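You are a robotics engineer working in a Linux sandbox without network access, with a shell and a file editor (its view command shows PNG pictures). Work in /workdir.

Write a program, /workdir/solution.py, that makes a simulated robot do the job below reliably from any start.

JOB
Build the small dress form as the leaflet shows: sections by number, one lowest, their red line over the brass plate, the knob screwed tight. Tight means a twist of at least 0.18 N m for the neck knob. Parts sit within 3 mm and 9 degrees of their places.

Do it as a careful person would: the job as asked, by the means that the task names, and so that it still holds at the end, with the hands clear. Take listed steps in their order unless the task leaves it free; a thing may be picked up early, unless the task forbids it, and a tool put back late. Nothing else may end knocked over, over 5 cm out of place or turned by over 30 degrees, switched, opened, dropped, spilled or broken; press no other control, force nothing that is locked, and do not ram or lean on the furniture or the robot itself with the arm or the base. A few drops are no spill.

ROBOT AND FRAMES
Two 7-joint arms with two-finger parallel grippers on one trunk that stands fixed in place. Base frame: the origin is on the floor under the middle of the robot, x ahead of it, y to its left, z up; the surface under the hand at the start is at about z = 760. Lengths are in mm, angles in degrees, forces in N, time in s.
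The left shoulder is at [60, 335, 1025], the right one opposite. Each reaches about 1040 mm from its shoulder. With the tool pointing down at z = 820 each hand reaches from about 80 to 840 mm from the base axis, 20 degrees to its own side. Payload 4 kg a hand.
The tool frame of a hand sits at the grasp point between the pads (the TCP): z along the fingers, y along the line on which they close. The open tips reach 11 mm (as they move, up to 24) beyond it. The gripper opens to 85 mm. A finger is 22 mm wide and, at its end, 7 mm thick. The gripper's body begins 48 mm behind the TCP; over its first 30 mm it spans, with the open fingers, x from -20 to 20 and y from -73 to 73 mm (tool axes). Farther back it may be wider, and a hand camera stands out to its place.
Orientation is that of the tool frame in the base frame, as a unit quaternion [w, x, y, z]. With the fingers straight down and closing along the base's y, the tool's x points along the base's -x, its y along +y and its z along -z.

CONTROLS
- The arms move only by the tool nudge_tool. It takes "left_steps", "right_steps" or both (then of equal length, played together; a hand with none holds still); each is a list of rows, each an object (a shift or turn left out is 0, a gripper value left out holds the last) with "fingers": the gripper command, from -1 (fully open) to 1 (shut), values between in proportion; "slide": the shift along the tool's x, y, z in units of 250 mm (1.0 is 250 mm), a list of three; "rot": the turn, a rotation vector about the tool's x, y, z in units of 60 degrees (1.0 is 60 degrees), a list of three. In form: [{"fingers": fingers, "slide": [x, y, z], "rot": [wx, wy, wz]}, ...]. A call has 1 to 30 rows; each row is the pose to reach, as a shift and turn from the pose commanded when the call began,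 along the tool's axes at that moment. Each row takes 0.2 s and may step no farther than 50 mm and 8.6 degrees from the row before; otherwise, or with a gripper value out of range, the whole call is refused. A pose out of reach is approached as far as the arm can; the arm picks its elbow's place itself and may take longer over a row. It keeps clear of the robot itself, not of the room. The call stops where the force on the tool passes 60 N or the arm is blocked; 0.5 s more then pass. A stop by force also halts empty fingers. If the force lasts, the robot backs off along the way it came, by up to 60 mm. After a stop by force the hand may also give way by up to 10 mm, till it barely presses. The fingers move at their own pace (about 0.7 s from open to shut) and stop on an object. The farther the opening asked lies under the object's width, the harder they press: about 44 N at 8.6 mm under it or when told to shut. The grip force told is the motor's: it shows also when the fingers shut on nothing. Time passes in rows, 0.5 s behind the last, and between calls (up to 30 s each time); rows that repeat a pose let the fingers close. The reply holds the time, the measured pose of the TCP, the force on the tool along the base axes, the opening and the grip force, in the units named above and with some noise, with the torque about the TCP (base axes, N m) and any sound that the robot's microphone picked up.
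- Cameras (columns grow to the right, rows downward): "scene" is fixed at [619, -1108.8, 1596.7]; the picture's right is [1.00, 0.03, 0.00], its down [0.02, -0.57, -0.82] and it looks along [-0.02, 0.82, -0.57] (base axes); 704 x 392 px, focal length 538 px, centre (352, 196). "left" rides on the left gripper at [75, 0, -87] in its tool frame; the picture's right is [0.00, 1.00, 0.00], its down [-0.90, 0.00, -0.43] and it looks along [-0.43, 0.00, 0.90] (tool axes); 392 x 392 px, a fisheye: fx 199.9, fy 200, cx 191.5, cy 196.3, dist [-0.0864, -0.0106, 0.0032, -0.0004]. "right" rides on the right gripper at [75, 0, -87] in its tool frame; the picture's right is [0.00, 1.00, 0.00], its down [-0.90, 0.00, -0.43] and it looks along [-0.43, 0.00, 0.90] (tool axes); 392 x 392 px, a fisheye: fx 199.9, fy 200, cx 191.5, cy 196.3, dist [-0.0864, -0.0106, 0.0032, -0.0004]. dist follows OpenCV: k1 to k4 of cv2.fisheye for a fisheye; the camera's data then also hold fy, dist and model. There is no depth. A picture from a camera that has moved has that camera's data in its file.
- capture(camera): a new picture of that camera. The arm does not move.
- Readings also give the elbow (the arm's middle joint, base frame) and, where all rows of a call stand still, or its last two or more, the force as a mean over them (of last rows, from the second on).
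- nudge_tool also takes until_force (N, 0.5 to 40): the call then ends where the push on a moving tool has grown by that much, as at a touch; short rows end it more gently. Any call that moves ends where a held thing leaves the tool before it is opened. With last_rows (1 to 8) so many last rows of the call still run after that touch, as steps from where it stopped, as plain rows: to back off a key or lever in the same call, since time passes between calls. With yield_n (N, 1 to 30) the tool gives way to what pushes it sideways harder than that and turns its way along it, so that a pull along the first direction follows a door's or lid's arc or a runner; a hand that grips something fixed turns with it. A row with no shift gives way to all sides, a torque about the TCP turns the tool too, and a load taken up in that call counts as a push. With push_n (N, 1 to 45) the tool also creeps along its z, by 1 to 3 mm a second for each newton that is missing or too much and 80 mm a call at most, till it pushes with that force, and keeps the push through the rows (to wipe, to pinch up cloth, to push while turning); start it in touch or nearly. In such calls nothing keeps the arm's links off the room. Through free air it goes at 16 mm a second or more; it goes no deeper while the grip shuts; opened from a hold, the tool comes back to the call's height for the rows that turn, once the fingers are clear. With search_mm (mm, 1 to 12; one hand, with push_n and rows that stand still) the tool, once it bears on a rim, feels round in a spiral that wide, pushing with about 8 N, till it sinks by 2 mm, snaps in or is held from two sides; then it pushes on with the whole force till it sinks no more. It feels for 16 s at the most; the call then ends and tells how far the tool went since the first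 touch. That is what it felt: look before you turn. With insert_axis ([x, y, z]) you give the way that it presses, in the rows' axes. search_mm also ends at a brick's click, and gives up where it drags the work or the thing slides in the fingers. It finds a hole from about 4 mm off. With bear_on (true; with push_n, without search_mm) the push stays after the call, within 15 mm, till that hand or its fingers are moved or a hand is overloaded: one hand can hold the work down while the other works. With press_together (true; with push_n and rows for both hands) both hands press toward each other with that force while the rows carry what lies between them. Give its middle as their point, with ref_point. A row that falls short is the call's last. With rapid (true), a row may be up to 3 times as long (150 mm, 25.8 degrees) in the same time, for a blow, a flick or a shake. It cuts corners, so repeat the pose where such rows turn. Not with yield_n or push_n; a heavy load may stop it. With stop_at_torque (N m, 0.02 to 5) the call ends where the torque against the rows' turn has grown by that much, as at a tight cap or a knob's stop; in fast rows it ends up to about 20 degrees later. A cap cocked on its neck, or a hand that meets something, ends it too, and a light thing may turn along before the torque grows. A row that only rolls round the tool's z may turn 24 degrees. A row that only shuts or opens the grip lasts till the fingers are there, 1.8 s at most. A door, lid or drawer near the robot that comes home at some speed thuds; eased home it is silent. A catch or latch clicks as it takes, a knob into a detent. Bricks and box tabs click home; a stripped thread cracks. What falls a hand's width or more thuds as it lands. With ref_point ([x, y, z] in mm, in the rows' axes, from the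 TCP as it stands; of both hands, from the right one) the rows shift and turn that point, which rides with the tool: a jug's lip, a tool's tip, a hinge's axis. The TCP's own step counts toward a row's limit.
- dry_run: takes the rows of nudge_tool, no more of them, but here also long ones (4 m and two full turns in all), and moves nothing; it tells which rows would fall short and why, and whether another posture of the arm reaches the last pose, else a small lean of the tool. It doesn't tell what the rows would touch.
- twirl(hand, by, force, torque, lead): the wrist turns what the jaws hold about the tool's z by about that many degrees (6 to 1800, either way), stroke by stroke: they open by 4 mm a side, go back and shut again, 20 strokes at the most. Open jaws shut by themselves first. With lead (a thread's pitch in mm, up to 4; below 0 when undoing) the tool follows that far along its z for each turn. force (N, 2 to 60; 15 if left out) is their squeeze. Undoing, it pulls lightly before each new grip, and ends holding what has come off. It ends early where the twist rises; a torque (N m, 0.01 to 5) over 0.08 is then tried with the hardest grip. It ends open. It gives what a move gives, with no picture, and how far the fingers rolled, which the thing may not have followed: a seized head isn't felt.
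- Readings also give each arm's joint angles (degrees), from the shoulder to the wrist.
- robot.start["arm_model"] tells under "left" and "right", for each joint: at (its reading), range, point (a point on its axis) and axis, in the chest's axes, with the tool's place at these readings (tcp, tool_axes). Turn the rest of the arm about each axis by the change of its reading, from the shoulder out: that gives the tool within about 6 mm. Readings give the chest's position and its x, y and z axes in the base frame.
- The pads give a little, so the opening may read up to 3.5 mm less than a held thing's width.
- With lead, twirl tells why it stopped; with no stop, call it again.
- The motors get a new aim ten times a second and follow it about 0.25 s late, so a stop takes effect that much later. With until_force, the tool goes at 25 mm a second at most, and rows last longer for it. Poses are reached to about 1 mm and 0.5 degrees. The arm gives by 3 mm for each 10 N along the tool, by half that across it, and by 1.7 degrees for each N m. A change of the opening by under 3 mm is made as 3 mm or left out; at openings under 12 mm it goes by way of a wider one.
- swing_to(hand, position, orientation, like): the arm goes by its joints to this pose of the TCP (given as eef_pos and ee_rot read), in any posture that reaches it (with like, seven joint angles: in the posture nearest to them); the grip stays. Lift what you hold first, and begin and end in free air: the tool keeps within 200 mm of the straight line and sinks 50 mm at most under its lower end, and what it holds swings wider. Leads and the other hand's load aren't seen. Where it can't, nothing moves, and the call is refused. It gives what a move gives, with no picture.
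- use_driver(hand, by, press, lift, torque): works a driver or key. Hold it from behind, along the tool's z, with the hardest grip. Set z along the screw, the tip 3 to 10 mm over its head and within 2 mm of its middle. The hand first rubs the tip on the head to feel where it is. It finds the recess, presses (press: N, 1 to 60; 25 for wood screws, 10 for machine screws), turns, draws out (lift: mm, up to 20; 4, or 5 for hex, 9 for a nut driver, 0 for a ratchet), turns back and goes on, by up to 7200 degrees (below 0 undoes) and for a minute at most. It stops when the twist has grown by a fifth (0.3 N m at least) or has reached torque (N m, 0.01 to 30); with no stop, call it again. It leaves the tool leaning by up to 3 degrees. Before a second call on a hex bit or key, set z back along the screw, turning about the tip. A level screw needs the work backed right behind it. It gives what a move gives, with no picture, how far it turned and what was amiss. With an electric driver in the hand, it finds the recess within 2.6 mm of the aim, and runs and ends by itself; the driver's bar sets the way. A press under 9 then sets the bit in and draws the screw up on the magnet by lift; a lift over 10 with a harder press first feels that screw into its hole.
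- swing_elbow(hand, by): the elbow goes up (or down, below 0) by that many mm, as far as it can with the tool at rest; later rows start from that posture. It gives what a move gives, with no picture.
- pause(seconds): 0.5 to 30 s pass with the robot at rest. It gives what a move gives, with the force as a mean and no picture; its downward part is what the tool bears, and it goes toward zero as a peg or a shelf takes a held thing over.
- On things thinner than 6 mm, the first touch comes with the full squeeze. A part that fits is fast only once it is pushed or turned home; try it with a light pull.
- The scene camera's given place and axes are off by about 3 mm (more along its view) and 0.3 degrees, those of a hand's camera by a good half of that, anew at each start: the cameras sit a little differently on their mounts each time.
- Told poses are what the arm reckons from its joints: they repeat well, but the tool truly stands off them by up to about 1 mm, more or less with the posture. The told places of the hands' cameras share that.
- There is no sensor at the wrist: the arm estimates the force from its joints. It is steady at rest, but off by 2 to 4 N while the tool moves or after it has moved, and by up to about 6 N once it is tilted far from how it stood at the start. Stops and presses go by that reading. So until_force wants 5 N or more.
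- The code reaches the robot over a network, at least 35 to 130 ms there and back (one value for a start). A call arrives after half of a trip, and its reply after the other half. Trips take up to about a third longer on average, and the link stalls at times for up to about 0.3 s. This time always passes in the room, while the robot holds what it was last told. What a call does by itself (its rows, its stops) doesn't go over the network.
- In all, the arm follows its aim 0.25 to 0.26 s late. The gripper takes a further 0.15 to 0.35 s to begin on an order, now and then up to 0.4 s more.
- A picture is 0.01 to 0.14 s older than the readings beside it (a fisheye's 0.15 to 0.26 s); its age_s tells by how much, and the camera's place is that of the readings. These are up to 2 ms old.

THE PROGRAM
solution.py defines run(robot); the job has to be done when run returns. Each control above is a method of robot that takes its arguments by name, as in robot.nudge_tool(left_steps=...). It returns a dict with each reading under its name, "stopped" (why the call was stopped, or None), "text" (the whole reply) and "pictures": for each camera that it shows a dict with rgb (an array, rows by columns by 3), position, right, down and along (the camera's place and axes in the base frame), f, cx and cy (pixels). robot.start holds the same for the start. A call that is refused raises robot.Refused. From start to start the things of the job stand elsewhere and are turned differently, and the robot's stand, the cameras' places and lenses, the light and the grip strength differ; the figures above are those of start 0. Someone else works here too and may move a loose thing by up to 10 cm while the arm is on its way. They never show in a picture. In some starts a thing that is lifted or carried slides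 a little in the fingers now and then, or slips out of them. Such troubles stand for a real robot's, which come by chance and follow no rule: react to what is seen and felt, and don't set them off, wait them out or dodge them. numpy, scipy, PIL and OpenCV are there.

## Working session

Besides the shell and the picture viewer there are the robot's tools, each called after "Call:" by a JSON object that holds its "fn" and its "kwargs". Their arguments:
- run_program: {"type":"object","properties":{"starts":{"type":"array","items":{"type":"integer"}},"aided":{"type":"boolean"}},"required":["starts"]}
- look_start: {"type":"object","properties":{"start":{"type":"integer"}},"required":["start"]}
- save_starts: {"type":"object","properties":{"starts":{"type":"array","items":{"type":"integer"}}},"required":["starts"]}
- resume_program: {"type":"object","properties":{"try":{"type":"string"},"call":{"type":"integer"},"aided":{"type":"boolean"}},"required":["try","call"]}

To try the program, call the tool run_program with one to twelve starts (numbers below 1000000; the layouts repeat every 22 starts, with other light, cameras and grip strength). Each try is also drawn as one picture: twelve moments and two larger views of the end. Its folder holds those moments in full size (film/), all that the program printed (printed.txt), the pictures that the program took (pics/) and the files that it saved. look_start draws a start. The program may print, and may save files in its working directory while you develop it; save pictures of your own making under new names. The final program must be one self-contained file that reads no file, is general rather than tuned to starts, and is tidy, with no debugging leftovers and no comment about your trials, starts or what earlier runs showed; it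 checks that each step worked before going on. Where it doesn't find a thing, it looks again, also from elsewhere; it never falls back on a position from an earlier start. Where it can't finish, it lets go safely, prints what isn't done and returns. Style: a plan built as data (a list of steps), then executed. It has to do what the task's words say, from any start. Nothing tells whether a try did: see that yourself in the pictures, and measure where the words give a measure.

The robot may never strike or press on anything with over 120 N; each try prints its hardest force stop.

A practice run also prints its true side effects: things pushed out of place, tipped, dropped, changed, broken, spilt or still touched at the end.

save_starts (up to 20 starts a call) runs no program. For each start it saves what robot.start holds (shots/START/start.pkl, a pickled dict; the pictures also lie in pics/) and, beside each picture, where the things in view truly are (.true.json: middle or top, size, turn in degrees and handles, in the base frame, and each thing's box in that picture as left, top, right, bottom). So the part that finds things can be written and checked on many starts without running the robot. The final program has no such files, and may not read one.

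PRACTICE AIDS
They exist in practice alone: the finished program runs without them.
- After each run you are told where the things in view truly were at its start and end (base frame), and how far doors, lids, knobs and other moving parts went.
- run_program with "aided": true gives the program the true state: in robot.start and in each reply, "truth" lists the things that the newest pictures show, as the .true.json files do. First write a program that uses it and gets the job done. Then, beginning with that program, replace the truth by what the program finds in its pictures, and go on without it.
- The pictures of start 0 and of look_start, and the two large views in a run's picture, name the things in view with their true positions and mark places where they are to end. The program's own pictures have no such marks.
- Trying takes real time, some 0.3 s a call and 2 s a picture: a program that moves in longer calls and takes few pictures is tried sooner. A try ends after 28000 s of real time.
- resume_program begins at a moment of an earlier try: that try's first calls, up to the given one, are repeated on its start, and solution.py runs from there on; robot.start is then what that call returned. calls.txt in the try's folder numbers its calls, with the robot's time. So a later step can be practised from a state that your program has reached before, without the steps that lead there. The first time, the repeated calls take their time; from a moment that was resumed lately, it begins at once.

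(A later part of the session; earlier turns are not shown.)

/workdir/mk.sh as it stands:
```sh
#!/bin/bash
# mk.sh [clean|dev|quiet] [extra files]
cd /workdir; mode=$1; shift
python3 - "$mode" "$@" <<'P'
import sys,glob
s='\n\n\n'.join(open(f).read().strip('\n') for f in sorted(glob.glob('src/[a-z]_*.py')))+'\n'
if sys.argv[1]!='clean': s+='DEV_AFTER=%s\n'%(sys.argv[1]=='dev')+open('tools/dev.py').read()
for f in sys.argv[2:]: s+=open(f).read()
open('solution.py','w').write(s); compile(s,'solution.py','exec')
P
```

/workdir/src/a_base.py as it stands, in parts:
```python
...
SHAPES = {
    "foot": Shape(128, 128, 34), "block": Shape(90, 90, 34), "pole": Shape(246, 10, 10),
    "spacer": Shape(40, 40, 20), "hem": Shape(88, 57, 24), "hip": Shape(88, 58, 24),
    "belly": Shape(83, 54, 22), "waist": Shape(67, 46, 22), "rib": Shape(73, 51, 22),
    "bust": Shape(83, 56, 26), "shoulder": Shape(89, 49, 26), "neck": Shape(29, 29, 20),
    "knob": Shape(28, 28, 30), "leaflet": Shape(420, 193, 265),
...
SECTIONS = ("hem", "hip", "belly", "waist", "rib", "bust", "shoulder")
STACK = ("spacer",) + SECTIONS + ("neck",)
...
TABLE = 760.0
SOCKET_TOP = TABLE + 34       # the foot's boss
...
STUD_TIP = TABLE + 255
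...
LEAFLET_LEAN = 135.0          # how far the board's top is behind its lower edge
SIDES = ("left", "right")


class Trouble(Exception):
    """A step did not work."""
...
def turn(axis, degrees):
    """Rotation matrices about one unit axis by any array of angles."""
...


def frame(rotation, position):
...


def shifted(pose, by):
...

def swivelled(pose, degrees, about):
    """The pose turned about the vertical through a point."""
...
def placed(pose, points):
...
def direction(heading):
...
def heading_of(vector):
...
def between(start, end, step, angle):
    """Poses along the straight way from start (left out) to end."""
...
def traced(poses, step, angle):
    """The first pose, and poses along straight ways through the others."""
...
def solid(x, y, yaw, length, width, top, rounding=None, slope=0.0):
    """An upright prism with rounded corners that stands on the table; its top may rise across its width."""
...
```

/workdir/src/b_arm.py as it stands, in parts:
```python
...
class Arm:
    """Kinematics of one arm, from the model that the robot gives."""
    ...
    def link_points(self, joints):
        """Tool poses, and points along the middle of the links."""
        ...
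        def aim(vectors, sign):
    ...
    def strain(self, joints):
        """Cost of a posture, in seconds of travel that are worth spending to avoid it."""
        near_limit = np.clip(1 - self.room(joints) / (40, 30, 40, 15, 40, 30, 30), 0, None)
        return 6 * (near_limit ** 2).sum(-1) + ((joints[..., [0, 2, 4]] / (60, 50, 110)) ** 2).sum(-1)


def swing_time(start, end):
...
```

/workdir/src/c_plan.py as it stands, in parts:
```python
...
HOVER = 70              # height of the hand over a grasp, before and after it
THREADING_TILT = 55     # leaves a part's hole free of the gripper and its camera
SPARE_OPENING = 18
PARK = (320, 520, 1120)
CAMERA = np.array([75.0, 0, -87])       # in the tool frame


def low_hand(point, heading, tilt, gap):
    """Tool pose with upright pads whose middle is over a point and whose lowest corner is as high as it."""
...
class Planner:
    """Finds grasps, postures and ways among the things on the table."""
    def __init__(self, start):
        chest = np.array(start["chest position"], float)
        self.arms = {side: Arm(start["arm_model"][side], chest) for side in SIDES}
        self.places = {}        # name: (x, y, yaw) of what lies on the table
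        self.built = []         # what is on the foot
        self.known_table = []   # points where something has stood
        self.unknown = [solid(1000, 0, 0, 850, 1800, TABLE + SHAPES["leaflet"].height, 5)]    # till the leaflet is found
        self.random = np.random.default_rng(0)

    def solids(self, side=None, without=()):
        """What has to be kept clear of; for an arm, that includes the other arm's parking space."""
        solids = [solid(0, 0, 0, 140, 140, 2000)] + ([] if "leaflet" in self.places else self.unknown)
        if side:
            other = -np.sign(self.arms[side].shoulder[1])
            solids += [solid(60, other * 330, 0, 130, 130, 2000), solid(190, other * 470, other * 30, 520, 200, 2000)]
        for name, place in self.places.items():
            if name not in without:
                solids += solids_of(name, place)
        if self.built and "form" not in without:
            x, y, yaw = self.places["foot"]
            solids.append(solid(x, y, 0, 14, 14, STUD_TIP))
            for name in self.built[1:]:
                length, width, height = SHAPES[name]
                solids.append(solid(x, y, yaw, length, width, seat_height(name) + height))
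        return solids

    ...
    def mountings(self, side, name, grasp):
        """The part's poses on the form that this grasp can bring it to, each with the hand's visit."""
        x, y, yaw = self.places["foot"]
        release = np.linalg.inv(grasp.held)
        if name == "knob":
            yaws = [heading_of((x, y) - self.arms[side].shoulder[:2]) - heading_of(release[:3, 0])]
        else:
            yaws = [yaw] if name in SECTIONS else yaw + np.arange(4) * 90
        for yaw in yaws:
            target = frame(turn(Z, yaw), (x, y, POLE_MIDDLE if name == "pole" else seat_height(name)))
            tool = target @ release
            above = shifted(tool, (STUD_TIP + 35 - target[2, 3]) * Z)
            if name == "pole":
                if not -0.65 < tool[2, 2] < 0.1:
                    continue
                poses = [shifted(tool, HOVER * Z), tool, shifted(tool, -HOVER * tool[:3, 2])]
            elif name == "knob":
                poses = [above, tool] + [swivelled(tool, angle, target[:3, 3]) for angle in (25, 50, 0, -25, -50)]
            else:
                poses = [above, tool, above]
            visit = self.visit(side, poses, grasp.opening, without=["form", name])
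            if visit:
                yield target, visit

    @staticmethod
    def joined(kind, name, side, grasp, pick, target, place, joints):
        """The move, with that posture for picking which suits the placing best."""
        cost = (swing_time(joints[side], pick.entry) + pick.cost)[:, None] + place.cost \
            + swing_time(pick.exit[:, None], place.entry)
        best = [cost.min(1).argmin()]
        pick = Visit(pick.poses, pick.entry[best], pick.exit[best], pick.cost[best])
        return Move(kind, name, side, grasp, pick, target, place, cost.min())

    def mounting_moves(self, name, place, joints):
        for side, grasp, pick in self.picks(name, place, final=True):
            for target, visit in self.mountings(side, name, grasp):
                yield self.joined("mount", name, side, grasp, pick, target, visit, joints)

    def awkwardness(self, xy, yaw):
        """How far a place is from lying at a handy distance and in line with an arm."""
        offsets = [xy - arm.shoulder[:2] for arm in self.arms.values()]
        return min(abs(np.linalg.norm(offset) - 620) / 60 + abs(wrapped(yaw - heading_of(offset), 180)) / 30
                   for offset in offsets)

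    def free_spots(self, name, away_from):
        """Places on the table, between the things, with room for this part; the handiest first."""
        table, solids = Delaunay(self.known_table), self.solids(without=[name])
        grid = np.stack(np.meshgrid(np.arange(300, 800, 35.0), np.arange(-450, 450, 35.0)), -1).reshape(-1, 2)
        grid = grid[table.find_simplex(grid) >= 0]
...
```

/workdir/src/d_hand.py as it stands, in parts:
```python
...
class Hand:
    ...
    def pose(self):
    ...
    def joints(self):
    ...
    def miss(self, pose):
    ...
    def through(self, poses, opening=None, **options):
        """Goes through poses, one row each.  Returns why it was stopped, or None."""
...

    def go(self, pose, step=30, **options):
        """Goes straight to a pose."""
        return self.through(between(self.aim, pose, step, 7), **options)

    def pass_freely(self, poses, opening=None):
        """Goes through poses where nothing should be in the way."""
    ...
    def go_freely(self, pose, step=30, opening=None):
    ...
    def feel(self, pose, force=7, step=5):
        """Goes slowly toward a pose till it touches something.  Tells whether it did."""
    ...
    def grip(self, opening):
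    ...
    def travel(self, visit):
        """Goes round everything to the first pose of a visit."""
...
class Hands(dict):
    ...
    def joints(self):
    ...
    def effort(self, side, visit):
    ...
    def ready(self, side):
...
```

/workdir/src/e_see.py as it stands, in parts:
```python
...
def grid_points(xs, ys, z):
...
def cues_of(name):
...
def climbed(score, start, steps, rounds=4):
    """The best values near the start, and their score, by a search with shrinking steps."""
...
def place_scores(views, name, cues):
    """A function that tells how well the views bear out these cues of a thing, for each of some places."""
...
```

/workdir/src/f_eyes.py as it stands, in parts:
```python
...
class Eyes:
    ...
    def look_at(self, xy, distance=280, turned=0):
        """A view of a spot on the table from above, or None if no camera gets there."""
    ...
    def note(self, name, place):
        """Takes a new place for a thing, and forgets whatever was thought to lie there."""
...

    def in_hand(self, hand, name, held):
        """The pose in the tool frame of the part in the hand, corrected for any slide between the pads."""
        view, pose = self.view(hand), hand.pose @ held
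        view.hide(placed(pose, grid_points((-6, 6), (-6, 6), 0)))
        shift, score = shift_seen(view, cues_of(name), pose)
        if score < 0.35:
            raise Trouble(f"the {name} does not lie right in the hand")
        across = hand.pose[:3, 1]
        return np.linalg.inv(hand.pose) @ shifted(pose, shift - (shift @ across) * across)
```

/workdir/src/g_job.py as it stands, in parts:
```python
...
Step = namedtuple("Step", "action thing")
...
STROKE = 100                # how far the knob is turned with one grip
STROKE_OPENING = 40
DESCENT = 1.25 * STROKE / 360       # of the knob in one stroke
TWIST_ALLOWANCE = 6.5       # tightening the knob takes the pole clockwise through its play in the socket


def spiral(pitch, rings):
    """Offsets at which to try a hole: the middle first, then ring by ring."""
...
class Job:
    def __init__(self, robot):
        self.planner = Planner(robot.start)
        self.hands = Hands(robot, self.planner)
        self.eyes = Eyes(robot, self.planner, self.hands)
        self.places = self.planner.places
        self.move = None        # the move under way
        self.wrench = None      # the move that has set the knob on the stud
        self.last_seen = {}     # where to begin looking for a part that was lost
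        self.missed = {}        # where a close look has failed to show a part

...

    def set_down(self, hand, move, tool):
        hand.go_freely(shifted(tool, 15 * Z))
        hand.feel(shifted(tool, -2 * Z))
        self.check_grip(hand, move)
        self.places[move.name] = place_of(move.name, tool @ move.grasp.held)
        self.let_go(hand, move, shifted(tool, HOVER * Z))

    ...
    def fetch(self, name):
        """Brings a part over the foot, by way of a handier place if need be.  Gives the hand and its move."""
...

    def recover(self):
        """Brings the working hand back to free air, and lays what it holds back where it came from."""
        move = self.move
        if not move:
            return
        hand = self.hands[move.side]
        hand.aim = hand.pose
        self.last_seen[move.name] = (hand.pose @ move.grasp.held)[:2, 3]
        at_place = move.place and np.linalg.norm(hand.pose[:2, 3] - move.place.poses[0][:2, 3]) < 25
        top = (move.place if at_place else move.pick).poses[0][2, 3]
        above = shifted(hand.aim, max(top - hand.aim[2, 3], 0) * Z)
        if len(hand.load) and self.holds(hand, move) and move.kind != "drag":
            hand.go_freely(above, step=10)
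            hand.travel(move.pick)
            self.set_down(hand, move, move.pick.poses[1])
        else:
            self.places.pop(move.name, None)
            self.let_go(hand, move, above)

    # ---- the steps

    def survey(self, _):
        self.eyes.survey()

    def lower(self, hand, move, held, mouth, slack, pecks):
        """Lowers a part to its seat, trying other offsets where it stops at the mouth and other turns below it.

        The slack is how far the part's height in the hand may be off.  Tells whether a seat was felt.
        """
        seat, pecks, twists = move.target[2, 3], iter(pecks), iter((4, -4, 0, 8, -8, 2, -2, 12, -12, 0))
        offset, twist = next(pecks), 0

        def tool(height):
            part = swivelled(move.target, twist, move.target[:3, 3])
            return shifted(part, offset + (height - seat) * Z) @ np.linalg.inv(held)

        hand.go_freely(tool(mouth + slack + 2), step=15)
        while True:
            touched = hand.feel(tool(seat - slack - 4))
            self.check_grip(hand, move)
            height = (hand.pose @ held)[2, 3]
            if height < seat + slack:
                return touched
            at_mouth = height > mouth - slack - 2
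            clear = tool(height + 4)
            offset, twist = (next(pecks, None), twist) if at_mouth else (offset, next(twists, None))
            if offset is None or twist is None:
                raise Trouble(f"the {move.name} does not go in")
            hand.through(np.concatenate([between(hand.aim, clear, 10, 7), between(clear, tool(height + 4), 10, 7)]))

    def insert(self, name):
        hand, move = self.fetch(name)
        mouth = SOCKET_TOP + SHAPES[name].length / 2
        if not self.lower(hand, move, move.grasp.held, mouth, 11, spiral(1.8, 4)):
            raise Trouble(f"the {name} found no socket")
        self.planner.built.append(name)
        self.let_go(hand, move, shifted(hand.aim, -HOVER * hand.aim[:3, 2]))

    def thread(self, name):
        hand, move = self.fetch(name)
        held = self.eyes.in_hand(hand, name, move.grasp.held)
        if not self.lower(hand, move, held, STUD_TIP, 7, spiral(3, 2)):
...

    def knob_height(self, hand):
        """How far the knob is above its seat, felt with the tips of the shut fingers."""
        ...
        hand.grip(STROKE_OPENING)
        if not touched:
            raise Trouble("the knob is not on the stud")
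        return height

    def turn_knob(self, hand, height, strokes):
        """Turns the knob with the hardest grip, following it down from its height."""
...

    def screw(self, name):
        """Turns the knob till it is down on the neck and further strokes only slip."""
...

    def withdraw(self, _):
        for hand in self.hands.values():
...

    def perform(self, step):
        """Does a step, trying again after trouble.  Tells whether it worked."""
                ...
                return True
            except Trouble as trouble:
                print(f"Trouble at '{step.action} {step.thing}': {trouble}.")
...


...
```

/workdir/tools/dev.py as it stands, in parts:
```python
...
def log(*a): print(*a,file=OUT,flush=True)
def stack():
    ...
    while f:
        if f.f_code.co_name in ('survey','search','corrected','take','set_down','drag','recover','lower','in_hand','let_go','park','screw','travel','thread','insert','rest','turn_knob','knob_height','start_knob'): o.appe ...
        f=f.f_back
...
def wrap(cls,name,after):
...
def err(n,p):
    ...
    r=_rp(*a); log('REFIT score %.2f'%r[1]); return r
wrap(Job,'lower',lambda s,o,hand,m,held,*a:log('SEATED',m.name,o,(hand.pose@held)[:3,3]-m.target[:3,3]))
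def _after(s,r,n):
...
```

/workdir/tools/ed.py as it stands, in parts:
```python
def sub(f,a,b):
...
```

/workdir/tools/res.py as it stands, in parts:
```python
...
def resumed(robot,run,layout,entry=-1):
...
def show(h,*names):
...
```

```bash
cd /workdir && cat runs/033_start0/printed.txt | head -40; ls runs/033_start0; cat tools/x9.py; cat tools/t2.py
```

```text
Trouble at 'thread rib': the rib does not go in.
Trouble at 'thread bust': the bust does not go in.
Trouble at 'thread bust': the bust does not go in.
Trouble at 'screw knob': the knob is not on the stud.
Trouble at 'screw knob': the knob is not on the stud.
Trouble at 'screw knob': the knob is not on the stud.
Trouble at 'screw knob': the knob is not on the stud.
Trouble at 'screw knob': the knob is not on the stud.
Trouble at 'screw knob': the knob is not on the stud.
Not done: screw knob
calls.txt
film
film.png
log.txt
pics
printed.txt
shots.pkl
solution.py
def run1(robot):
    job=resumed(robot,'029_start2',2); hand=job.hands['right']; c=np.array([582,-27.8,1004.]); H=43
    v=frame(leaning(H,0),c+26.5*Z)
    def rel(): hand.picture(); return wrapped(NOW['knob']['yaw']-NOW['pole']['yaw']+85)
    def tw(by,t,f=15):
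        hand.grip(45); hand.go(v)
        r=hand.call('twirl',hand=hand.side,by=by,force=f,lead=1.25*np.sign(by),**({'torque':t} if t else {})); hand.aim=hand.pose; return r['stopped']
    def gauge(label):
        o=[rel()]
        for t in (.09,.11,.13,.15,.165,.18,.195,.21,.3):
            s=tw(-50,t); o.append('%g%s'%(t,'h' if s else ''))
            if not s:
                o.append(rel())
                if abs(o[-1])>15: break
        print(label,*o)
    def manual(tilt,n,rows=13):
        hand.grip(45); tool=low_hand(c+3*Z,H,tilt,28); arc=np.array([swivelled(tool,a,c) for a in np.linspace(50,-50,rows)])
        for k in range(n):
            hand.go(arc[0],opening=40); hand.through(arc,0)
        hand.grip(45)
    tw(300,.05)
    for t in (.12,.15,.18): tw(150,t); tw(60,t); gauge('twirl %g'%t)
    manual(25,4); gauge('manual 25')
    manual(0,4); gauge('manual 0')
    manual(12,4); gauge('manual 12')
    manual(25,4,30); gauge('manual 25 slow')
    tw(150,.2); gauge('twirl .2')
    hand.grip(45); hand.go(shifted(hand.aim,60*Z))
exec(open('tools/lib.py').read())
import os
from t1 import things
from data import NAMES
SV={s:T for s,L,T in surveys()}
def setup(s):
    st=pickle.load(open(f'shots/{s}/start.pkl','rb')); P=Planner(st); T=things(s)
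    if s+22<40: T={**things(s+22),**T}
    T={**{NAMES.get(k,k):t for k,t in T.items()},**SV.get(s,{})}
    for k,t in T.items():
        if k in SHAPES: P.places[k]=true_place(k,t)
    P.places.setdefault('leaflet',np.array([*(P.places['foot'][:2]+[235,300]),-63.]))
    P.known_table=[p[:2] for p in P.places.values()]
    return st,P
if __name__=='__main__':
  for s in map(int,sys.argv[1:]):
    st,P=setup(s); J={k:np.array([0,20,0,80,0,80,0.]) for k in SIDES}; out=[]
    for n in (('pole',)+STACK+('knob',))[:int(os.environ.get('N',11))]:
      for rep in range(5):
        t=time.time()
        m=min(P.moves(n,J),key=lambda m:m.cost,default=None)
        if not m: out.append(n+':NONE!!!'); break
        o=f'{m.name[:3]}:{m.kind[0].upper()}{m.side[0]}'
        del P.places[m.name]
        if m.kind!='drag':
            g=P.glide(m.side,m.pick.exit[0],m.pick.poses[-1],m.place.poses,np.concatenate([hand_points(SHAPES[m.name].width),placed(m.grasp.held,part_points(m.name))]))
            o+='!' if g is None else '' if g[len(g)//3,2,3]<900 else '^'
        else: o+=str(np.round([m.grasp.held[:3,3]@m.grasp.held[:3,2],lean_of(m.grasp.pose)[1],*m.target[:2,3],heading_of(m.target[:3,2])]))
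        out.append(o+(f'({time.time()-t:.0f}s)' if time.time()-t>3 else ''))
        if m.kind=='mount': break
        P.places[m.name]=np.array([*m.target[:2,3],heading_of(m.target[:3,2 if m.name=='pole' else 0])])
      P.places.pop(n,0); P.built.append(n)
    print(s,' '.join(out),flush=True)
```

```bash
cd /workdir && awk '/MOVE rib mount/{c++} c==1' runs/033_start0/log.txt | cut -c1-150 | sed -n 1,50p
```

```text
MOVE rib mount left [46. 55.]
   #204 428 l swing travel<thread [ 703.6  -34.3 1108.7] F [ 0.8 -2.5 -3.6] gap 85.2 0.1 J [ 23  30 -19  95 -59 -26  28] 
   #205 432 l swing travel<thread [490.7 144.4 853.5] F [ 0.6 -1.3  0.9] gap 85.2 0.0 J [  45   48  -15  107 -110  -73   25] 
   #206 pic 35 corrected<thread
NOTICE rib True [-0.5 -3.5  2. ] wrong: [('knob', array([-14.1,  -3.2,   0. ]))]
   #207 433 l nudge take<thread [491.  139.4 815.5] F [-1.6 -1.6 -0.3] gap 69.1 0.1 J [  46   53  -14  106 -107  -71   21] 
   #208 435 l nudge take<thread [490.5 139.3 783.4] F [-1.9 -2.2 -1.1] gap 69.1 0.1 J [  47   57  -13  105 -106  -70   17] 
   #209 437 l nudge take<thread [490.4 139.3 783.6] F [-2.  -2.3 -1.1] gap 50.5 43.7 J [  47   57  -13  105 -106  -70   17] 
   #210 439 l nudge thread [490.2 139.7 853. ] F [-1.   0.  -1.8] gap 50.5 43.8 J [  46   48  -15  106 -110  -73   25] 
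   #211 445 l nudge travel<thread [ 718.7   73.4 1073.2] F [ 2.1 -2.7 -3.4] gap 49.9 41.8 J [-21  39 -56  89  40  16  -7] 
   #212 pic 36 in_hand<thread
REFIT score 0.80
INHAND rib change [ 1.3 -0.  -0. ] 0.0 err [-1.7  2.4  1.1] (np.float64(-1.2), 4)
   #213 447 l nudge lower<thread [ 717.7   74.4 1047.4] F [-0.6 -1.8 -3.3] gap 49.9 41.5 J [-20  40 -52  92  41  11  -8] 
   #214 449 l nudge lower<thread [ 718.1   74.9 1006.3] F [ 1.1 -2.2 -2.8] gap 49.9 41.6 J [-15  40 -43  96  42   2 -10] stopped in row 11 (left hand)
   #215 450 l nudge lower<thread [ 716.9   74.5 1010.5] F [ 1.  -2.2 -3. ] gap 49.9 41.3 J [-10  37 -37  96  39   1 -14] 
   #216 452 l nudge lower<thread [ 717.3   74.4 1006.2] F [ 3.  -2.2 -3.3] gap 49.9 41.3 J [ -8  36 -34  97  38  -1 -14] stopped in row 4 (left hand):
   #217 454 l nudge lower<thread [ 717.9   75.3 1012.4] F [ 1.2 -1.9  1.7] gap 49.9 41.6 J [-22  46 -56  92  43  10  -3] 
   #218 455 l nudge lower<thread [ 717.6   75.7 1009. ] F [-0.2 -2.8 -4.3] gap 49.9 41.6 J [-22  46 -55  93  43   9  -4] stopped in row 3 (left hand):
   #219 457 l nudge lower<thread [ 717.9   74.2 1015. ] F [ 0.5 -1.6 -3.1] gap 49.9 41.5 J [-16  40 -46  94  42   4  -9] 
   #220 459 l nudge lower<thread [ 718.7   74.9 1003.7] F [ 1.1 -1.  -3.6] gap 49.9 41.5 J [-15  40 -43  95  42   2  -9] stopped in row 5 (left hand):
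   #221 460 l nudge lower<thread [ 716.    73.3 1007. ] F [ 0.9 -0.7 -6.2] gap 49.9 41.5 J [ -1  34 -25  98  34  -3 -17] 
   #222 461 l nudge lower<thread [ 716.9   73.  1007.1] F [-0.6 -1.8 -3.4] gap 49.9 41.6 J [ -1  34 -25  98  34  -3 -17] stopped in row 4 (left hand):
   #223 464 l nudge lower<thread [ 718.4   76.9 1011.5] F [ 0.3 -1.2 -1.6] gap 49.9 41.4 J [-25  48 -59  91  40  11   4] 
   #224 465 l nudge lower<thread [ 718.6   76.5 1011.4] F [ 0.  -1.7 -3.7] gap 49.9 41.8 J [-24  48 -59  91  40  11   4] stopped in row 3 (left hand):
   #225 467 l nudge lower<thread [ 717.2   75.1 1016.3] F [-0.1 -1.7 -2.4] gap 49.9 42.1 J [-15  39 -44  95  37   4  -6] 
   #226 468 l nudge lower<thread [ 717.9   75.1 1006.7] F [ 1.4 -1.1 -4.3] gap 49.9 41.5 J [-14  40 -42  96  37   2  -6] stopped in row 5 (left hand):
   #227 469 l nudge lower<thread [ 717.5   73.4 1013.2] F [ 0.6 -4.1 -2.3] gap 49.9 41.6 J [-19  42 -50  94  38   7  -3] 
   #228 471 l nudge lower<thread [ 719.1   75.2 1007. ] F [ 0.  -2.3 -0.8] gap 49.9 41.4 J [-18  42 -48  94  38   5  -3] stopped in row 4 (left hand):
   #229 473 l nudge lower<thread [ 714.6   72.6 1011.7] F [-0.6 -3.  -5.1] gap 49.9 41.3 J [  9  31 -14  99  26  -4 -16] 
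   #230 474 l nudge lower<thread [ 715.5   72.3 1011.7] F [ 0.  -2.7 -3. ] gap 49.9 41.6 J [ 10  31 -13  99  25  -4 -16] stopped in row 3 (left hand):
   #231 476 l nudge lower<thread [ 719.2   79.4 1014.3] F [-1.8 -1.3 -7.2] gap 49.9 41.3 J [-28  53 -66  88  39  18  13] 
   #232 477 l nudge lower<thread [ 719.8   78.  1014.4] F [ 0.2 -1.4 -3.8] gap 49.9 41.4 J [-28  53 -66  88  39  17  12] stopped in row 3 (left hand):
   #233 479 l nudge lower<thread [ 717.1   74.2 1018.8] F [ 0.4 -2.2 -3.8] gap 49.9 41.3 J [-18  41 -48  94  36   6  -3] 
   #234 480 l nudge lower<thread [ 717.7   74.8 1016.5] F [-0.2 -2.5 -2. ] gap 49.9 41.8 J [-17  41 -47  94  36   5  -3] stopped in row 3 (left hand):
TROUBLE the rib does not go in
   #235 483 l nudge recover [ 717.1   73.7 1072.9] F [ 1.1 -3.1 -1.9] gap 49.9 41.6 J [-21  39 -55  89  34  15  -1] 
   #236 490 l swing travel<recover [ 697.9  174.1 1249. ] F [-0.1 -3.  -3.5] gap 49.9 42.2 J [ 19  17 -16 102 -66 -49  10] 
   #237 493 l swing travel<recover [490.6 139.1 852.8] F [-0.5 -2.1 -1.3] gap 49.9 41.8 J [  45   48  -15  106 -109  -73   25] 
   #238 494 l nudge set_down<recover [490.9 139.2 797.8] F [ 0.7 -1.2  0.3] gap 49.9 41.5 J [  47   55  -14  106 -106  -70   19] 
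   #239 496 l nudge set_down<recover [490.9 139.4 783.5] F [-0.5 -1.8  5. ] gap 49.9 41.3 J [  47   57  -13  105 -106  -70   17] 
   #240 498 l nudge let_go<set_down [490.9 139.3 783.5] F [ 0.1 -2.4  0.3] gap 69.8 0.0 J [  47   57  -13  105 -106  -70   17] 
   #241 499 l nudge let_go<set_down [490.3 139.8 853.2] F [ 0.7 -2.7 -0.9] gap 69.8 0.0 J [  46   48  -15  106 -110  -73   25] 
   #242 500 l nudge let_go<set_down [490.4 139.6 852.8] F [ 0.8 -2.9 -1.1] gap 85.2 0.1 J [  46   48  -15  106 -110  -73   25] 
```

```bash
cd /workdir && awk '/MOVE bust mount/{c++} c==1' runs/033_start0/log.txt | cut -c1-150 | sed -n 1,44p
```

```text
MOVE bust mount left [-50.  55.]
   #261 535 l swing travel<thread [ 768.2  219.3 1080.5] F [-0.5 -4.7 -3.3] gap 84.9 0.0 J [-15  30 -22  99  55 -16  -7] 
   #262 538 l swing travel<thread [557.7 346.4 852.1] F [-0.1 -2.8 -3. ] gap 84.9 0.2 J [-33  44  -1 116  96 -54 -24] 
   #263 pic 39 corrected<thread
NOTICE bust True [-0.2  1.7  1.4] wrong: [('knob', array([-14.1,  -3.2,   0. ]))]
   #264 540 l nudge take<thread [555.2 345.1 814.4] F [ 0.5 -3.3 -2.6] gap 74.1 0.1 J [-33  50  -1 116  94 -54 -17] 
   #265 542 l nudge take<thread [555.4 345.1 782.3] F [ 1.4 -0.9 -3.4] gap 74.1 0.0 J [-34  54  -2 116  91 -53 -12] 
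   #266 544 l nudge take<thread [555.3 345.3 782.4] F [ 1.2 -1.2 -3.6] gap 56.1 43.2 J [-34  54  -2 116  91 -53 -12] 
   #267 546 l nudge thread [554.9 345.4 852.5] F [ 0.9 -0.6 -1.3] gap 56.1 43.9 J [-33  44  -1 117  97 -54 -24] 
   #268 551 l nudge travel<thread [ 717.3   71.9 1072.6] F [ 1.  -1.7 -2.1] gap 56.1 43.9 J [-22  41 -59  89  48  16 -13] 
   #269 pic 40 in_hand<thread
REFIT score 0.81
INHAND bust change [-1.4 -0.  -0. ] 0.0 err [-0.3  3.8  1.8] (np.float64(0.8), 0)
   #270 552 l nudge lower<thread [ 717.6   70.3 1046.7] F [-0.6 -2.5 -1.9] gap 55.5 42.8 J [-20  41 -54  92  49  12 -15] 
   #271 554 l nudge lower<thread [ 717.7   70.6 1042.6] F [-0.9 -2.9 -2.4] gap 55.5 42.6 J [-20  40 -53  92  49  10 -16] stopped in row 4 (left hand):
   #272 555 l nudge lower<thread [ 721.4   71.7 1046.7] F [-2.1 -3.  -1.8] gap 55.5 42.9 J [-20  41 -54  90  48  13 -15] 
   #273 556 l nudge lower<thread [ 720.4   71.2 1042.9] F [-0.3 -1.1 -1.3] gap 55.5 43.2 J [-20  41 -54  91  48  12 -15] stopped in row 4 (left hand):
   #274 557 l nudge lower<thread [ 719.9   73.4 1047. ] F [ 1.7 -2.7 -1.5] gap 55.5 42.8 J [-20  41 -55  91  48  12 -14] 
   #275 559 l nudge lower<thread [ 720.6   73.1 1042.9] F [-0.6 -2.9 -2.7] gap 55.5 42.6 J [-20  41 -53  92  48  11 -15] stopped in row 4 (left hand):
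   #276 560 l nudge lower<thread [ 716.2   74.4 1047.4] F [ 0.4 -0.5 -3. ] gap 55.5 42.8 J [-20  40 -55  92  48  12 -14] 
   #277 562 l nudge lower<thread [ 715.9   73.8 1014.2] F [-0.1 -2.3 -4.5] gap 55.5 42.2 J [-17  41 -48  94  49   6 -16] stopped in row 9 (left hand):
   #278 563 l nudge lower<thread [ 715.4   72.6 1015.6] F [-2.2 -4.4 -9. ] gap 55.5 42.3 J [-10  36 -37  96  46   1 -22] 
   #279 565 l nudge lower<thread [ 715.9   72.4 1015.5] F [-0.9 -2.6 -2.4] gap 55.5 42.7 J [ -8  35 -34  97  46  -1 -22] stopped in row 4 (left hand):
   #280 566 l nudge lower<thread [ 716.9   75.3 1020. ] F [ 0.3 -2.4 -3.5] gap 55.5 42.1 J [-22  45 -57  92  49  11 -10] 
   #281 567 l nudge lower<thread [ 717.2   75.2 1018.7] F [ 0.4 -2.4 -3. ] gap 55.5 42.6 J [-22  45 -56  92  49  11 -10] stopped in row 3 (left hand):
   #282 568 l nudge lower<thread [ 716.4   74.4 1022.8] F [-1.  -3.7 -3.3] gap 55.5 42.7 J [-18  41 -50  94  48   7 -15] 
   #283 570 l nudge lower<thread [ 715.8   72.9 1012.9] F [ 0.  -2.6 -2.2] gap 55.5 42.4 J [-17  41 -48  95  48   5 -15] stopped in row 5 (left hand):
   #284 571 l nudge lower<thread [ 714.7   72.1 1014.5] F [-0.9 -3.4 -7.6] gap 55.5 42.9 J [ -1  33 -25  98  42  -2 -26] 
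   #285 572 l nudge lower<thread [ 716.    71.6 1014.4] F [-0.9 -3.3 -0.8] gap 55.5 42.5 J [  0  33 -23  98  42  -3 -25] stopped in row 4 (left hand):
   #286 574 l nudge lower<thread [ 716.4   76.4 1014.9] F [-0.8 -3.4 -7.4] gap 55.5 42.8 J [-26  50 -64  90  50  16  -4] 
   #287 576 l nudge lower<thread [ 718.    75.7 1015. ] F [-0.4 -1.4 -3.9] gap 55.5 42.3 J [-26  50 -63  90  48  15  -2] stopped in row 4 (left hand):
   #288 577 l nudge lower<thread [ 715.6   73.4 1018.8] F [ 0.8 -2.  -3.4] gap 55.5 42.6 J [-14  38 -42  95  45   3 -17] 
   #289 578 l nudge lower<thread [ 716.1   73.3 1018. ] F [ 2.5 -0.8 -3. ] gap 55.5 42.6 J [-14  38 -43  95  45   3 -16] stopped in row 3 (left hand):
   #290 579 l nudge lower<thread [ 716.2   73.9 1022. ] F [ 0.7 -2.1 -2.8] gap 55.5 42.8 J [-20  43 -53  93  47   9 -10] 
   #291 581 l nudge lower<thread [ 716.    73.6 1010.4] F [-0.3 -0.9 -2.5] gap 55.5 43.0 J [-19  43 -51  94  47   6 -11] stopped in row 5 (left hand):
   #292 582 l nudge lower<thread [ 714.    70.  1013.8] F [-1.8 -4.7 -5. ] gap 55.5 42.0 J [  8  31 -14  99  35  -3 -26] 
   #293 584 l nudge lower<thread [ 714.2   69.9 1013.6] F [-1.5 -5.4 -3.3] gap 55.5 43.0 J [  9  31 -13  99  35  -4 -26] stopped in row 3 (left hand):
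   #294 586 l nudge lower<thread [ 718.7   78.7 1013.7] F [-0.2 -2.3 -9.2] gap 55.5 42.0 J [-28  54 -69  88  47  20   6] 
   #295 587 l nudge lower<thread [ 719.8   77.1 1014.1] F [-0.4 -0.7 -3.4] gap 55.5 42.5 J [-28  54 -69  88  47  19   6] stopped in row 4 (left hand):
   #296 588 l nudge lower<thread [ 715.8   73.6 1019. ] F [ 1.2 -1.7 -2.5] gap 55.5 42.9 J [-18  40 -48  94  46   6 -12] 
   #297 590 l nudge lower<thread [ 716.1   73.3 1018.7] F [-0.8 -2.9 -3.9] gap 55.5 42.3 J [-18  41 -48  94  46   6 -12] stopped in row 3 (left hand):
TROUBLE the bust does not go in
   #298 591 l nudge recover [ 715.7   73.8 1072.2] F [ 0.5 -2.9 -3.1] gap 55.5 42.4 J [-22  39 -57  90  43  15  -9] 
   #299 594 l swing travel<recover [ 769.6  214.6 1108.4] F [-0.6 -2.4 -2.2] gap 55.5 42.3 J [-24  32 -31  96  69 -19 -18] 
```

```bash
cd /workdir && cp -r src /tmp/src_bak_033 && cat > /tmp/e1.py <<'E'
import sys; sys.path.insert(0,'tools')
from ed import sub
# ---- arm: wrist singularity
sub('b_arm.py','''        return 6 * (near_limit ** 2).sum(-1) + ((joints[..., [0, 2, 4]] / (60, 50, 110)) ** 2).sum(-1)''',
'''        straight = np.clip(1 - np.abs(joints[..., [3, 5]]) / (35, 22), 0, None)
        twisted = joints[..., [0, 2, 4]] / (60, 50, 110)
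        return 6 * (near_limit ** 2).sum(-1) + (straight ** 2) @ (12, 3) + (twisted ** 2).sum(-1)''')
# ---- planner
sub('c_plan.py','''SPARE_OPENING = 18
''','''SPARE_OPENING = 18
TWIST_ALLOWANCE = 6.5   # tightening the knob takes the pole clockwise through its play in the socket
BRACE_OPENING = 50
''')
sub('g_job.py','''TWIST_ALLOWANCE = 6.5       # tightening the knob takes the pole clockwise through its play in the socket
''','')
sub('c_plan.py','''        self.known_table = []   # points where something has stood
''','''        self.known_table = []   # points where something has stood
        self.bracing = {}       # side: solids round an arm that holds the foot down
''')
sub('c_plan.py','''        """What has to be kept clear of; for an arm, that includes the other arm's parking space."""''',
'''        """What has to be kept clear of; for an arm, that includes the other arm, parked or bracing."""''')
sub('c_plan.py','''            other = -np.sign(self.arms[side].shoulder[1])
            solids += [solid(60, other * 330, 0, 130, 130, 2000), solid(190, other * 470, other * 30, 520, 200, 2000)]
''','''            sign = -np.sign(self.arms[side].shoulder[1])
            solids.append(solid(60, sign * 330, 0, 130, 130, 2000))
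            solids += self.bracing.get(OTHER[side], [solid(190, sign * 470, sign * 30, 520, 200, 2000)])
''')
sub('a_base.py','''SIDES = ("left", "right")
''','''SIDES = ("left", "right")
OTHER = dict(zip(SIDES, SIDES[::-1]))
''')
sub('c_plan.py','''            else:
                poses = [above, tool, above]
            visit = self.visit(side, poses, grasp.opening, without=["form", name])
            if visit:
                yield target, visit
''','''            else:
                poses = [above, tool] + [swivelled(pose, TWIST_ALLOWANCE, target[:3, 3]) for pose in (tool, above)]
            visit = self.visit(side, poses, grasp.opening, without=["form", name])
            if visit:
                yield target, visit

    def braces(self, side):
        """Visits that set a hand's finger tips on the flank of the foot."""
        middle = np.append(self.places["foot"][:2], TABLE + 12)
        for swivel, tilt in product(range(-75, 76, 25), (50, 58, 66)):
            heading = heading_of(middle - self.arms[side].shoulder) + swivel
            tool = low_hand(middle - 42 * direction(heading), heading, tilt, BRACE_OPENING)
            poses = [shifted(tool, HOVER * Z - 50 * direction(heading)), shifted(tool, 14 * Z), tool]
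            visit = self.visit(side, poses, BRACE_OPENING, without=["foot"])
            if visit:
                yield visit

    def arm_solids(self, side, joints):
        """Solids that enclose an arm in this posture."""
        (tool,), (links,) = self.arms[side].link_points(joints[None])
        hand = placed(tool, np.outer((-70, -140, -210), Z))
        return [solid(x, y, 0, 2 * radius, 2 * radius, z + radius + extra)
                for points, radius, extra in ((links, Arm.LINK_RADIUS, 0), (hand, 70, 25)) for x, y, z in points]
''')
# ---- eyes
sub('f_eyes.py','''    def in_hand(self''','''    def find_foot(self):
        """Finds the foot anew, from two sides, since the form may hide much of it."""
        place = self.places["foot"]
        views = list(filter(None, [self.look_at(place[:2] + (-70, side), 380) for side in (-190, 190)]))
        if views:
            scores = place_scores(views, "foot", cues_of("foot")[1:])
            starts = place + grid_points(*[np.arange(-112, 113, 4)] * 2, 0)
            starts = starts[scores(starts).argmax()] + np.outer(np.arange(-180, 180, 6), Z)
            found, score = climbed(scores, starts[scores(starts).argmax()], (2, 2, 3))
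            if score > 0.3:
                self.note("foot", found)

    def in_hand(self''')
s=open('src/g_job.py').read()
a=s.index('    @staticmethod\n    def holds'); b=s.index('    def set_down')
s=s[:a]+'''    @staticmethod
    def holds(hand, move):
        return abs(hand.gap - move.grasp.width) < max(move.grasp.width / 4, 2)

    def check_grip(self, hand, move):
        if not self.holds(hand, move):
            raise Trouble(f"the {move.name} is not between the fingers")

    def let_go(self, hand, move, away):
        hand.grip(move.grasp.opening)
        hand.load = hand.load[:0]
        if hand.go(away):
            raise Trouble(f"the hand does not come free of the {move.name}")
        hand.grip(85)
        self.move = None

'''+s[b:]
s=s.replace('''        hand.feel(shifted(tool, -2 * Z))
        self.check_grip(hand, move)
        self.places[move.name] = place_of''','''        hand.feel(shifted(tool, -4 * Z))
        self.places[move.name] = place_of''')
a=s.index('    def recover'); b=s.index('    def knob_height')
s=s[:a]+'''    def recover(self):
        """Brings the hands back to free air.  What one of them still holds goes back to where it came from."""
        self.unbrace()
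        move = self.move
        if not move:
            return
        hand = self.hands[move.side]
        hand.aim = hand.pose
        self.last_seen[move.name] = (hand.pose @ move.grasp.held)[:2, 3]
        at_place = move.place and np.linalg.norm(hand.pose[:2, 3] - move.place.poses[0][:2, 3]) < 25
        at_form = at_place and move.kind == "mount" and move.name not in self.planner.built
        top = (move.place if at_place else move.pick).poses[0][2, 3]
        above = shifted(hand.aim, max(top - hand.aim[2, 3], 0) * Z)
        if len(hand.load) and hand.gap > 5 and move.kind != "drag":
            hand.go(above, step=10)
            hand.travel(move.pick)
            self.set_down(hand, move, move.pick.poses[1])
            if at_form:
                self.eyes.find_foot()
        elif at_form and move.name in STACK and self.has_slid_home(hand, move):
            self.settle(hand, move, move.grasp.held)
        else:
            self.places.pop(move.name, None)
            self.let_go(hand, move, above)

    def has_slid_home(self, hand, move):
        """Feels whether a part that has slipped out of the fingers over the pole lies on its seat."""
        hand.grip(move.grasp.opening)
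        if hand.feel(move.place.poses[1], force=10) and hand.miss(move.place.poses[1]) > 4:
            return False
        hand.grip(move.grasp.width - 16)
        return self.holds(hand, move)

    # ---- fitting parts

    def rest(self, hand, move, tool, above, below):
        """Feels down for the held part to bear on something near a tool pose.  Gives the height over it, or NaN."""
        start = shifted(tool, above * Z)
        rise = shifted(hand.aim, max(start[2, 3] - hand.aim[2, 3], 0) * Z)
        hand.pass_freely(traced([hand.aim, rise, start], 12, 7)[1:])
        touched = hand.feel(shifted(tool, -below * Z), force=6, step=3)
        self.check_grip(hand, move)
        return hand.pose[2, 3] - tool[2, 3] if touched else np.nan

    def gauged(self, hand, move, held, mouth):
        """The part's pose in the hand, with its height taken from a touch beside the opening."""
        beside = shifted(move.target, (mouth - move.target[2, 3]) * Z + 10 * hand.aim[:3, 1])
        tool = beside @ np.linalg.inv(held)
        height = self.rest(hand, move, tool, 14, 11)
        if np.isnan(height):
            raise Trouble("the foot is not where it was")
        return np.linalg.inv(tool) @ shifted(beside, -height * Z)

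    def lower(self, hand, move, held, mouth, pecks):
        """Lowers a part to its seat, trying other offsets where it stops at the mouth and other turns below it."""
        seat, pecks, twists = move.target[2, 3], iter(pecks), iter((4, -4, 8, -8, 12, -12, 0))
        offset, twist, lowest = next(pecks), 0, mouth - 3

        def tool(height):
            part = swivelled(move.target, twist, move.target[:3, 3])
            return shifted(part, offset + (height - seat) * Z) @ np.linalg.inv(held)

        height = mouth
        while offset is not None and twist is not None:
            rise = shifted(hand.aim, 4 * Z)
            hand.through(traced([hand.aim, rise, tool(height + 4)], 10, 7)[1:])
            while True:
                touched = hand.feel(tool(seat - 7), force=7 if height > mouth - 5 else 11)
                self.check_grip(hand, move)
                height = (hand.pose @ held)[2, 3]
                if not touched:
                    raise Trouble(f"the {move.name} found no seat")
                if height < seat + 4:
                    self.places["foot"][:2] = (hand.pose @ held)[:2, 3]
                    return
                if height > lowest - 2:
                    break
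                lowest = height
            offset, twist = (next(pecks, None), twist) if height > mouth - 5 else (offset, next(twists, None))
        raise Trouble(f"the {move.name} does not go in")

    def settle(self, hand, move, held):
        """Gives a seated part its final turn and leaves it."""
        if move.name in SECTIONS:
            seated = frame(turn(Z, self.places["foot"][2] + TWIST_ALLOWANCE), (hand.pose @ held)[:3, 3] + 0.5 * Z)
            hand.go(seated @ np.linalg.inv(held), angle=2.5)
        self.planner.built.append(move.name)
        self.let_go(hand, move, shifted(hand.aim, (move.place.poses[-1][2, 3] - hand.aim[2, 3]) * Z))

    # ---- the knob

    def start_knob(self):
        """Sets the knob on the stud, where it sinks lower than beside its hole, and gives it a first turn."""
        hand, move = self.fetch("knob")
        release = np.linalg.inv(self.eyes.in_hand(hand, "knob", move.grasp.held))
        tool = swivelled(move.target, STROKE / 2, move.target[:3, 3]) @ release
        on_tip = np.nanmax([self.rest(hand, move, shifted(tool, side * tool[:3, 1]), 22, 2) for side in (6.5, -6.5)] + [0])
        for offset in spiral(3, 2) if on_tip else ():
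            if 2 < on_tip - self.rest(hand, move, shifted(tool, offset), on_tip + 4, 2) < 6:
                break
        else:
            raise Trouble("the knob does not go onto the stud")
        axis = move.target[:3, 3] + offset
        self.places["foot"][:2] = axis[:2]
        self.wrench = move._replace(target=frame(move.target[:3, :3], axis))
        hand.go(swivelled(hand.aim, -STROKE / 2, axis))
        hand.go(swivelled(hand.aim, -STROKE / 2, axis))
        self.planner.built.append("knob")
        self.let_go(hand, move, shifted(hand.aim, 45 * Z))

    def brace(self):
        """Holds the foot down with the free hand.  Gives the visit that is then left for the hand at the knob."""
        worker, planner = self.wrench.side, self.planner
        hand = self.hands.ready(OTHER[worker])
        for visit in sorted(planner.braces(hand.side), key=lambda visit: self.hands.effort(hand.side, visit)):
            posture = visit.exit[(swing_time(hand.joints, visit.entry) + visit.cost).argmin()]
            planner.bracing = {hand.side: planner.arm_solids(hand.side, posture)}
            at_knob = planner.visit(worker, self.wrench.place.poses, STROKE_OPENING, without=["form"])
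            planner.bracing = {}
            if at_knob:
                break
        else:
            raise Trouble("the hands do not both get to the form")
        hand.travel(visit)
        self.braced = hand, visit
        hand.go_freely(visit.poses[1], opening=BRACE_OPENING)
        if not hand.feel(shifted(visit.poses[2], -7 * Z), step=3):
            raise Trouble("the foot is not under the fingers")
        hand.through(np.array([hand.aim] * 5), push_n=20, insert_axis=(-hand.aim[2, :3]).tolist(), bear_on=True)
        planner.bracing = {hand.side: planner.arm_solids(hand.side, hand.joints)}
        return at_knob

    def unbrace(self):
        if self.braced:
            hand, visit = self.braced
            self.hands.ready(hand.side)
            hand.aim = hand.pose
            hand.through(traced([hand.aim, visit.poses[1], visit.poses[0]], 15, 7)[1:])
            hand.grip(85)
            self.braced, self.planner.bracing = None, {}

'''+s[b:]
a=s.index('    def screw'); b=s.index('    def withdraw')
s=s[:a]+'''    # ---- the steps

    def survey(self, _):
        self.eyes.survey()

    def insert(self, name):
        if name not in self.planner.built:
            hand, move = self.fetch(name)
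            mouth = SOCKET_TOP + SHAPES[name].length / 2
            self.lower(hand, move, self.gauged(hand, move, move.grasp.held, mouth), mouth, spiral(1.8, 4))
            self.planner.built.append(name)
            self.let_go(hand, move, shifted(hand.aim, -HOVER * hand.aim[:3, 2]))

    def thread(self, name):
        if name not in self.planner.built:
            hand, move = self.fetch(name)
            held = self.gauged(hand, move, self.eyes.in_hand(hand, name, move.grasp.held), STUD_TIP)
            self.lower(hand, move, held, STUD_TIP, spiral(3, 2))
            self.settle(hand, move, held)

    def screw(self, name):
        """Turns the knob, with the foot held, till it is down on the neck and further strokes only slip."""
        if name not in self.planner.built:
            self.start_knob()
        hand = self.hands[self.wrench.side]
        hand.travel(self.brace())
        height, before = self.knob_height(hand), np.inf
        while before - height > 0.7:
            self.turn_knob(hand, height, max(int(height / DESCENT) + 1, 5))
            before, height = height, self.knob_height(hand)
        if height > 2.5:
            raise Trouble("the knob does not screw down")
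        hand.go_freely(shifted(hand.aim, 50 * Z))
        self.unbrace()

'''+s[b:]
s=s.replace('''        self.last_seen = {} ''','''        self.braced = None      # the hand that holds the foot down, and its visit
        self.last_seen = {} ''')
s=s.replace('''        if not touched:
            raise Trouble("the knob is not on the stud")''','''        if not touched:
            self.planner.built.remove("knob")
            raise Trouble("the knob is not on the stud")''')
s=s.replace('''            except Trouble as trouble:''','''            except (Trouble, self.robot.Refused) as trouble:''')
s=s.replace('''        self.planner = Planner(robot.start)
''','''        self.robot, self.planner = robot, Planner(robot.start)
''')
open('src/g_job.py','w').write(s)
sub('d_hand.py','''    def go(self, pose, step=30, **options):
        """Goes straight to a pose."""
        return self.through(between(self.aim, pose, step, 7), **options)''','''    def go(self, pose, step=30, angle=7, **options):
        """Goes straight to a pose."""
        return self.through(between(self.aim, pose, step, angle), **options)''')
sub('/workdir/tools/dev.py',"'start_knob')","'start_knob','brace','unbrace','gauged','find_foot','settle','has_slid_home')")
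sub('/workdir/tools/dev.py',"log('SEATED',m.name,o,","log('SEATED',m.name,")
open('tools/dev.py','a').write('''wrap(Job,'gauged',lambda s,r,h,m,held,*a:log('GAUGED',m.name,round(((h.pose@r)-(h.pose@held))[2,3],1)))
wrap(Eyes,'find_foot',lambda s,r:log('FOOT',s.places['foot'],err('foot',s.places['foot'])))
''')
E
python3 /tmp/e1.py && cat > tools/x10.py <<'E'
def run1(robot):
    job=resumed(robot,'033_start0',0,entry=ENTRY)
    job.places['foot'][:2]+=(4,2)
    job.eyes.find_foot()
    print(job.perform(Step('screw','knob')))
    for h in job.hands.values(): show(h,'foot','pole','knob',*STACK)
E
grep -n -B6 -A4 'MOVE knob mount' runs/033_start0/log.txt | cut -c1-120
```

```text
487-   #408 804 l nudge travel<start_knob [ 642.2 -103.6  856.9] F [-1.5 -2.3 -1.1] gap 27.9 43.8 J [ 59  66  15  48  35
488-   #409 805 l nudge set_down<start_knob [ 642.6 -104.6  802.5] F [-0.3 -2.9 -0.5] gap 27.9 43.8 J [  60   70   15   
489-   #410 806 l nudge set_down<start_knob [ 642.8 -104.4  786.9] F [-1.7 -1.2  1.6] gap 27.9 43.6 J [  60   71   16   
490-   #411 808 l nudge let_go<set_down [ 642.9 -104.4  785. ] F [-1.5 -1.3 -0.6] gap 45.6 0.1 J [  60   72   16   49   
491-   #412 809 l nudge let_go<set_down [ 642.1 -103.5  856.3] F [-1.  -2.3  0.3] gap 45.6 0.0 J [ 59  65  13  49  36  6
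492-   #413 811 l nudge let_go<set_down [ 642.3 -104.7  857.1] F [-0.2 -1.2 -0.9] gap 84.9 0.0 J [ 59  65  14  48  36  6
493:MOVE knob mount left [-10.  25.]
494-   #414 814 l swing travel<start_knob [650.  -96.4 846.1] F [-0.3 -1.8 -1.8] gap 84.9 0.1 J [ 48  58   2  56  32  55
495-   #415 815 l swing travel<start_knob [644.9 -99.  858.8] F [ 0.2 -1.7  0.2] gap 84.9 0.1 J [ 34  53 -16  65  36  46
496-   #416 pic 51 corrected<start_knob
497-NOTICE knob True [-0.9 -2.3 -0. ] wrong: []
```

```bash
cd /workdir && sed -i 's/entry=ENTRY/entry=51/' tools/x10.py && ./mk.sh dev tools/res.py tools/x10.py && echo ok
```

```text
ok
```

Call:
{"fn": "resume_program", "kwargs": {"try": "033_start0", "call": 413, "aided": true}}

```text
start 0: the program ran to its end; ended at 867 s after 31 calls; force stops 0; side effects: none; picture: runs/034_start0/film.png
truly, at the start (base frame, mm): form foot middle [727.0, 67.0, 777.0], turned -40.0 degrees; form pole middle [794.0, -288.0, 770.0], turned 45.0 degrees; hem spacer middle [587.0, -103.0, 770.0], turned -42.0 degrees; hem section middle [418.0, 301.0, 772.0], turned 43.0 degrees; hip section middle [717.0, -126.0, 772.0], turned -105.0 degrees; belly section middle [618.0, 186.0, 771.0], turned -33.0 degrees; waist section middle [626.0, -190.0, 771.0], turned -15.0 degrees; rib section middle [498.0, 150.0, 771.0], turned 43.0 degrees; bust section middle [564.0, 338.0, 773.0], turned -52.0 degrees; shoulder section middle [519.0, 265.0, 773.0], turned -51.0 degrees; form neck middle [533.0, -51.0, 770.0], turned -103.0 degrees; neck knob middle [850.0, -33.0, 775.0], turned -110.0 degrees; pole block middle [861.0, -236.0, 777.0], turned -68.0 degrees
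truly, at the end (base frame, mm): form foot middle [732.0, 70.0, 777.0], turned -42.0 degrees; form pole middle [733.0, 70.0, 892.0], turned 134.0 degrees; hem spacer middle [732.0, 70.0, 808.0], turned -44.0 degrees; hem section middle [733.0, 70.0, 830.0], turned -42.0 degrees; hip section middle [733.0, 70.0, 854.0], turned -43.0 degrees; belly section middle [733.0, 70.0, 877.0], turned -43.0 degrees; waist section middle [733.0, 70.0, 898.0], turned -43.0 degrees; rib section middle [732.0, 69.0, 920.0], turned -43.0 degrees; bust section middle [730.0, 68.0, 944.0], turned -43.0 degrees; shoulder section middle [732.0, 70.0, 970.0], turned -43.0 degrees; form neck middle [732.0, 70.0, 993.0], turned -46.0 degrees; neck knob middle [733.0, 70.0, 1026.0], turned -101.0 degrees
Trouble at 'screw knob': the hands do not both get to the form.
Trouble at 'screw knob': the hands do not both get to the form.
Trouble at 'screw knob': the hands do not both get to the form.
Trouble at 'screw knob': the hands do not both get to the form.
Trouble at 'screw knob': the hands do not both get to the form.
Trouble at 'screw knob': the hands do not both get to the form.
False
TRUE [('foot', [732.0, 70.0, 777.0], -42.0, 0), ('pole', [733.0, 70.0, 892.0], 134.0, 0), ('knob', [733.0, 70.0, 1026.0], -101.0, 0), ('spacer', [732.0, 70.0, 808.0], -44.0, 0), ('hem', [733.0, 70.0, 830.0], -42.0, 0), ('hip', [733.0, 70.0, 854.0], -43.0, 0), ('belly', [733.0, 70.0, 877.0], -43.0, 0), ('waist', [733.0, 70.0, 898.0], -43.0, 0), ('rib', [732.0, 69.0, 920.0], -43.0, 0), ('bust', [730.0, 68.0, 944.0], -43.0, 0), ('shoulder', [732.0, 70.0, 970.0], -43.0, 0), ('neck', [732.0, 70.0, 993.0], -46.0, 0)]
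TRUE [('foot', [732.0, 70.0, 777.0], -42.0, 0), ('pole', [733.0, 70.0, 892.0], 134.0, 0), ('knob', [733.0, 70.0, 1026.0], -101.0, 0), ('spacer', [732.0, 70.0, 808.0], -44.0, 0), ('hem', [733.0, 70.0, 830.0], -42.0, 0), ('hip', [733.0, 70.0, 854.0], -43.0, 0), ('belly', [733.0, 70.0, 877.0], -43.0, 0), ('waist', [733.0, 70.0, 898.0], -43.0, 0), ('rib', [732.0, 69.0, 920.0], -43.0, 0), ('bust', [730.0, 68.0, 944.0], -43.0, 0), ('shoulder', [732.0, 70.0, 970.0], -43.0, 0), ('neck', [732.0, 70.0, 993.0], -46.0, 0)]
```

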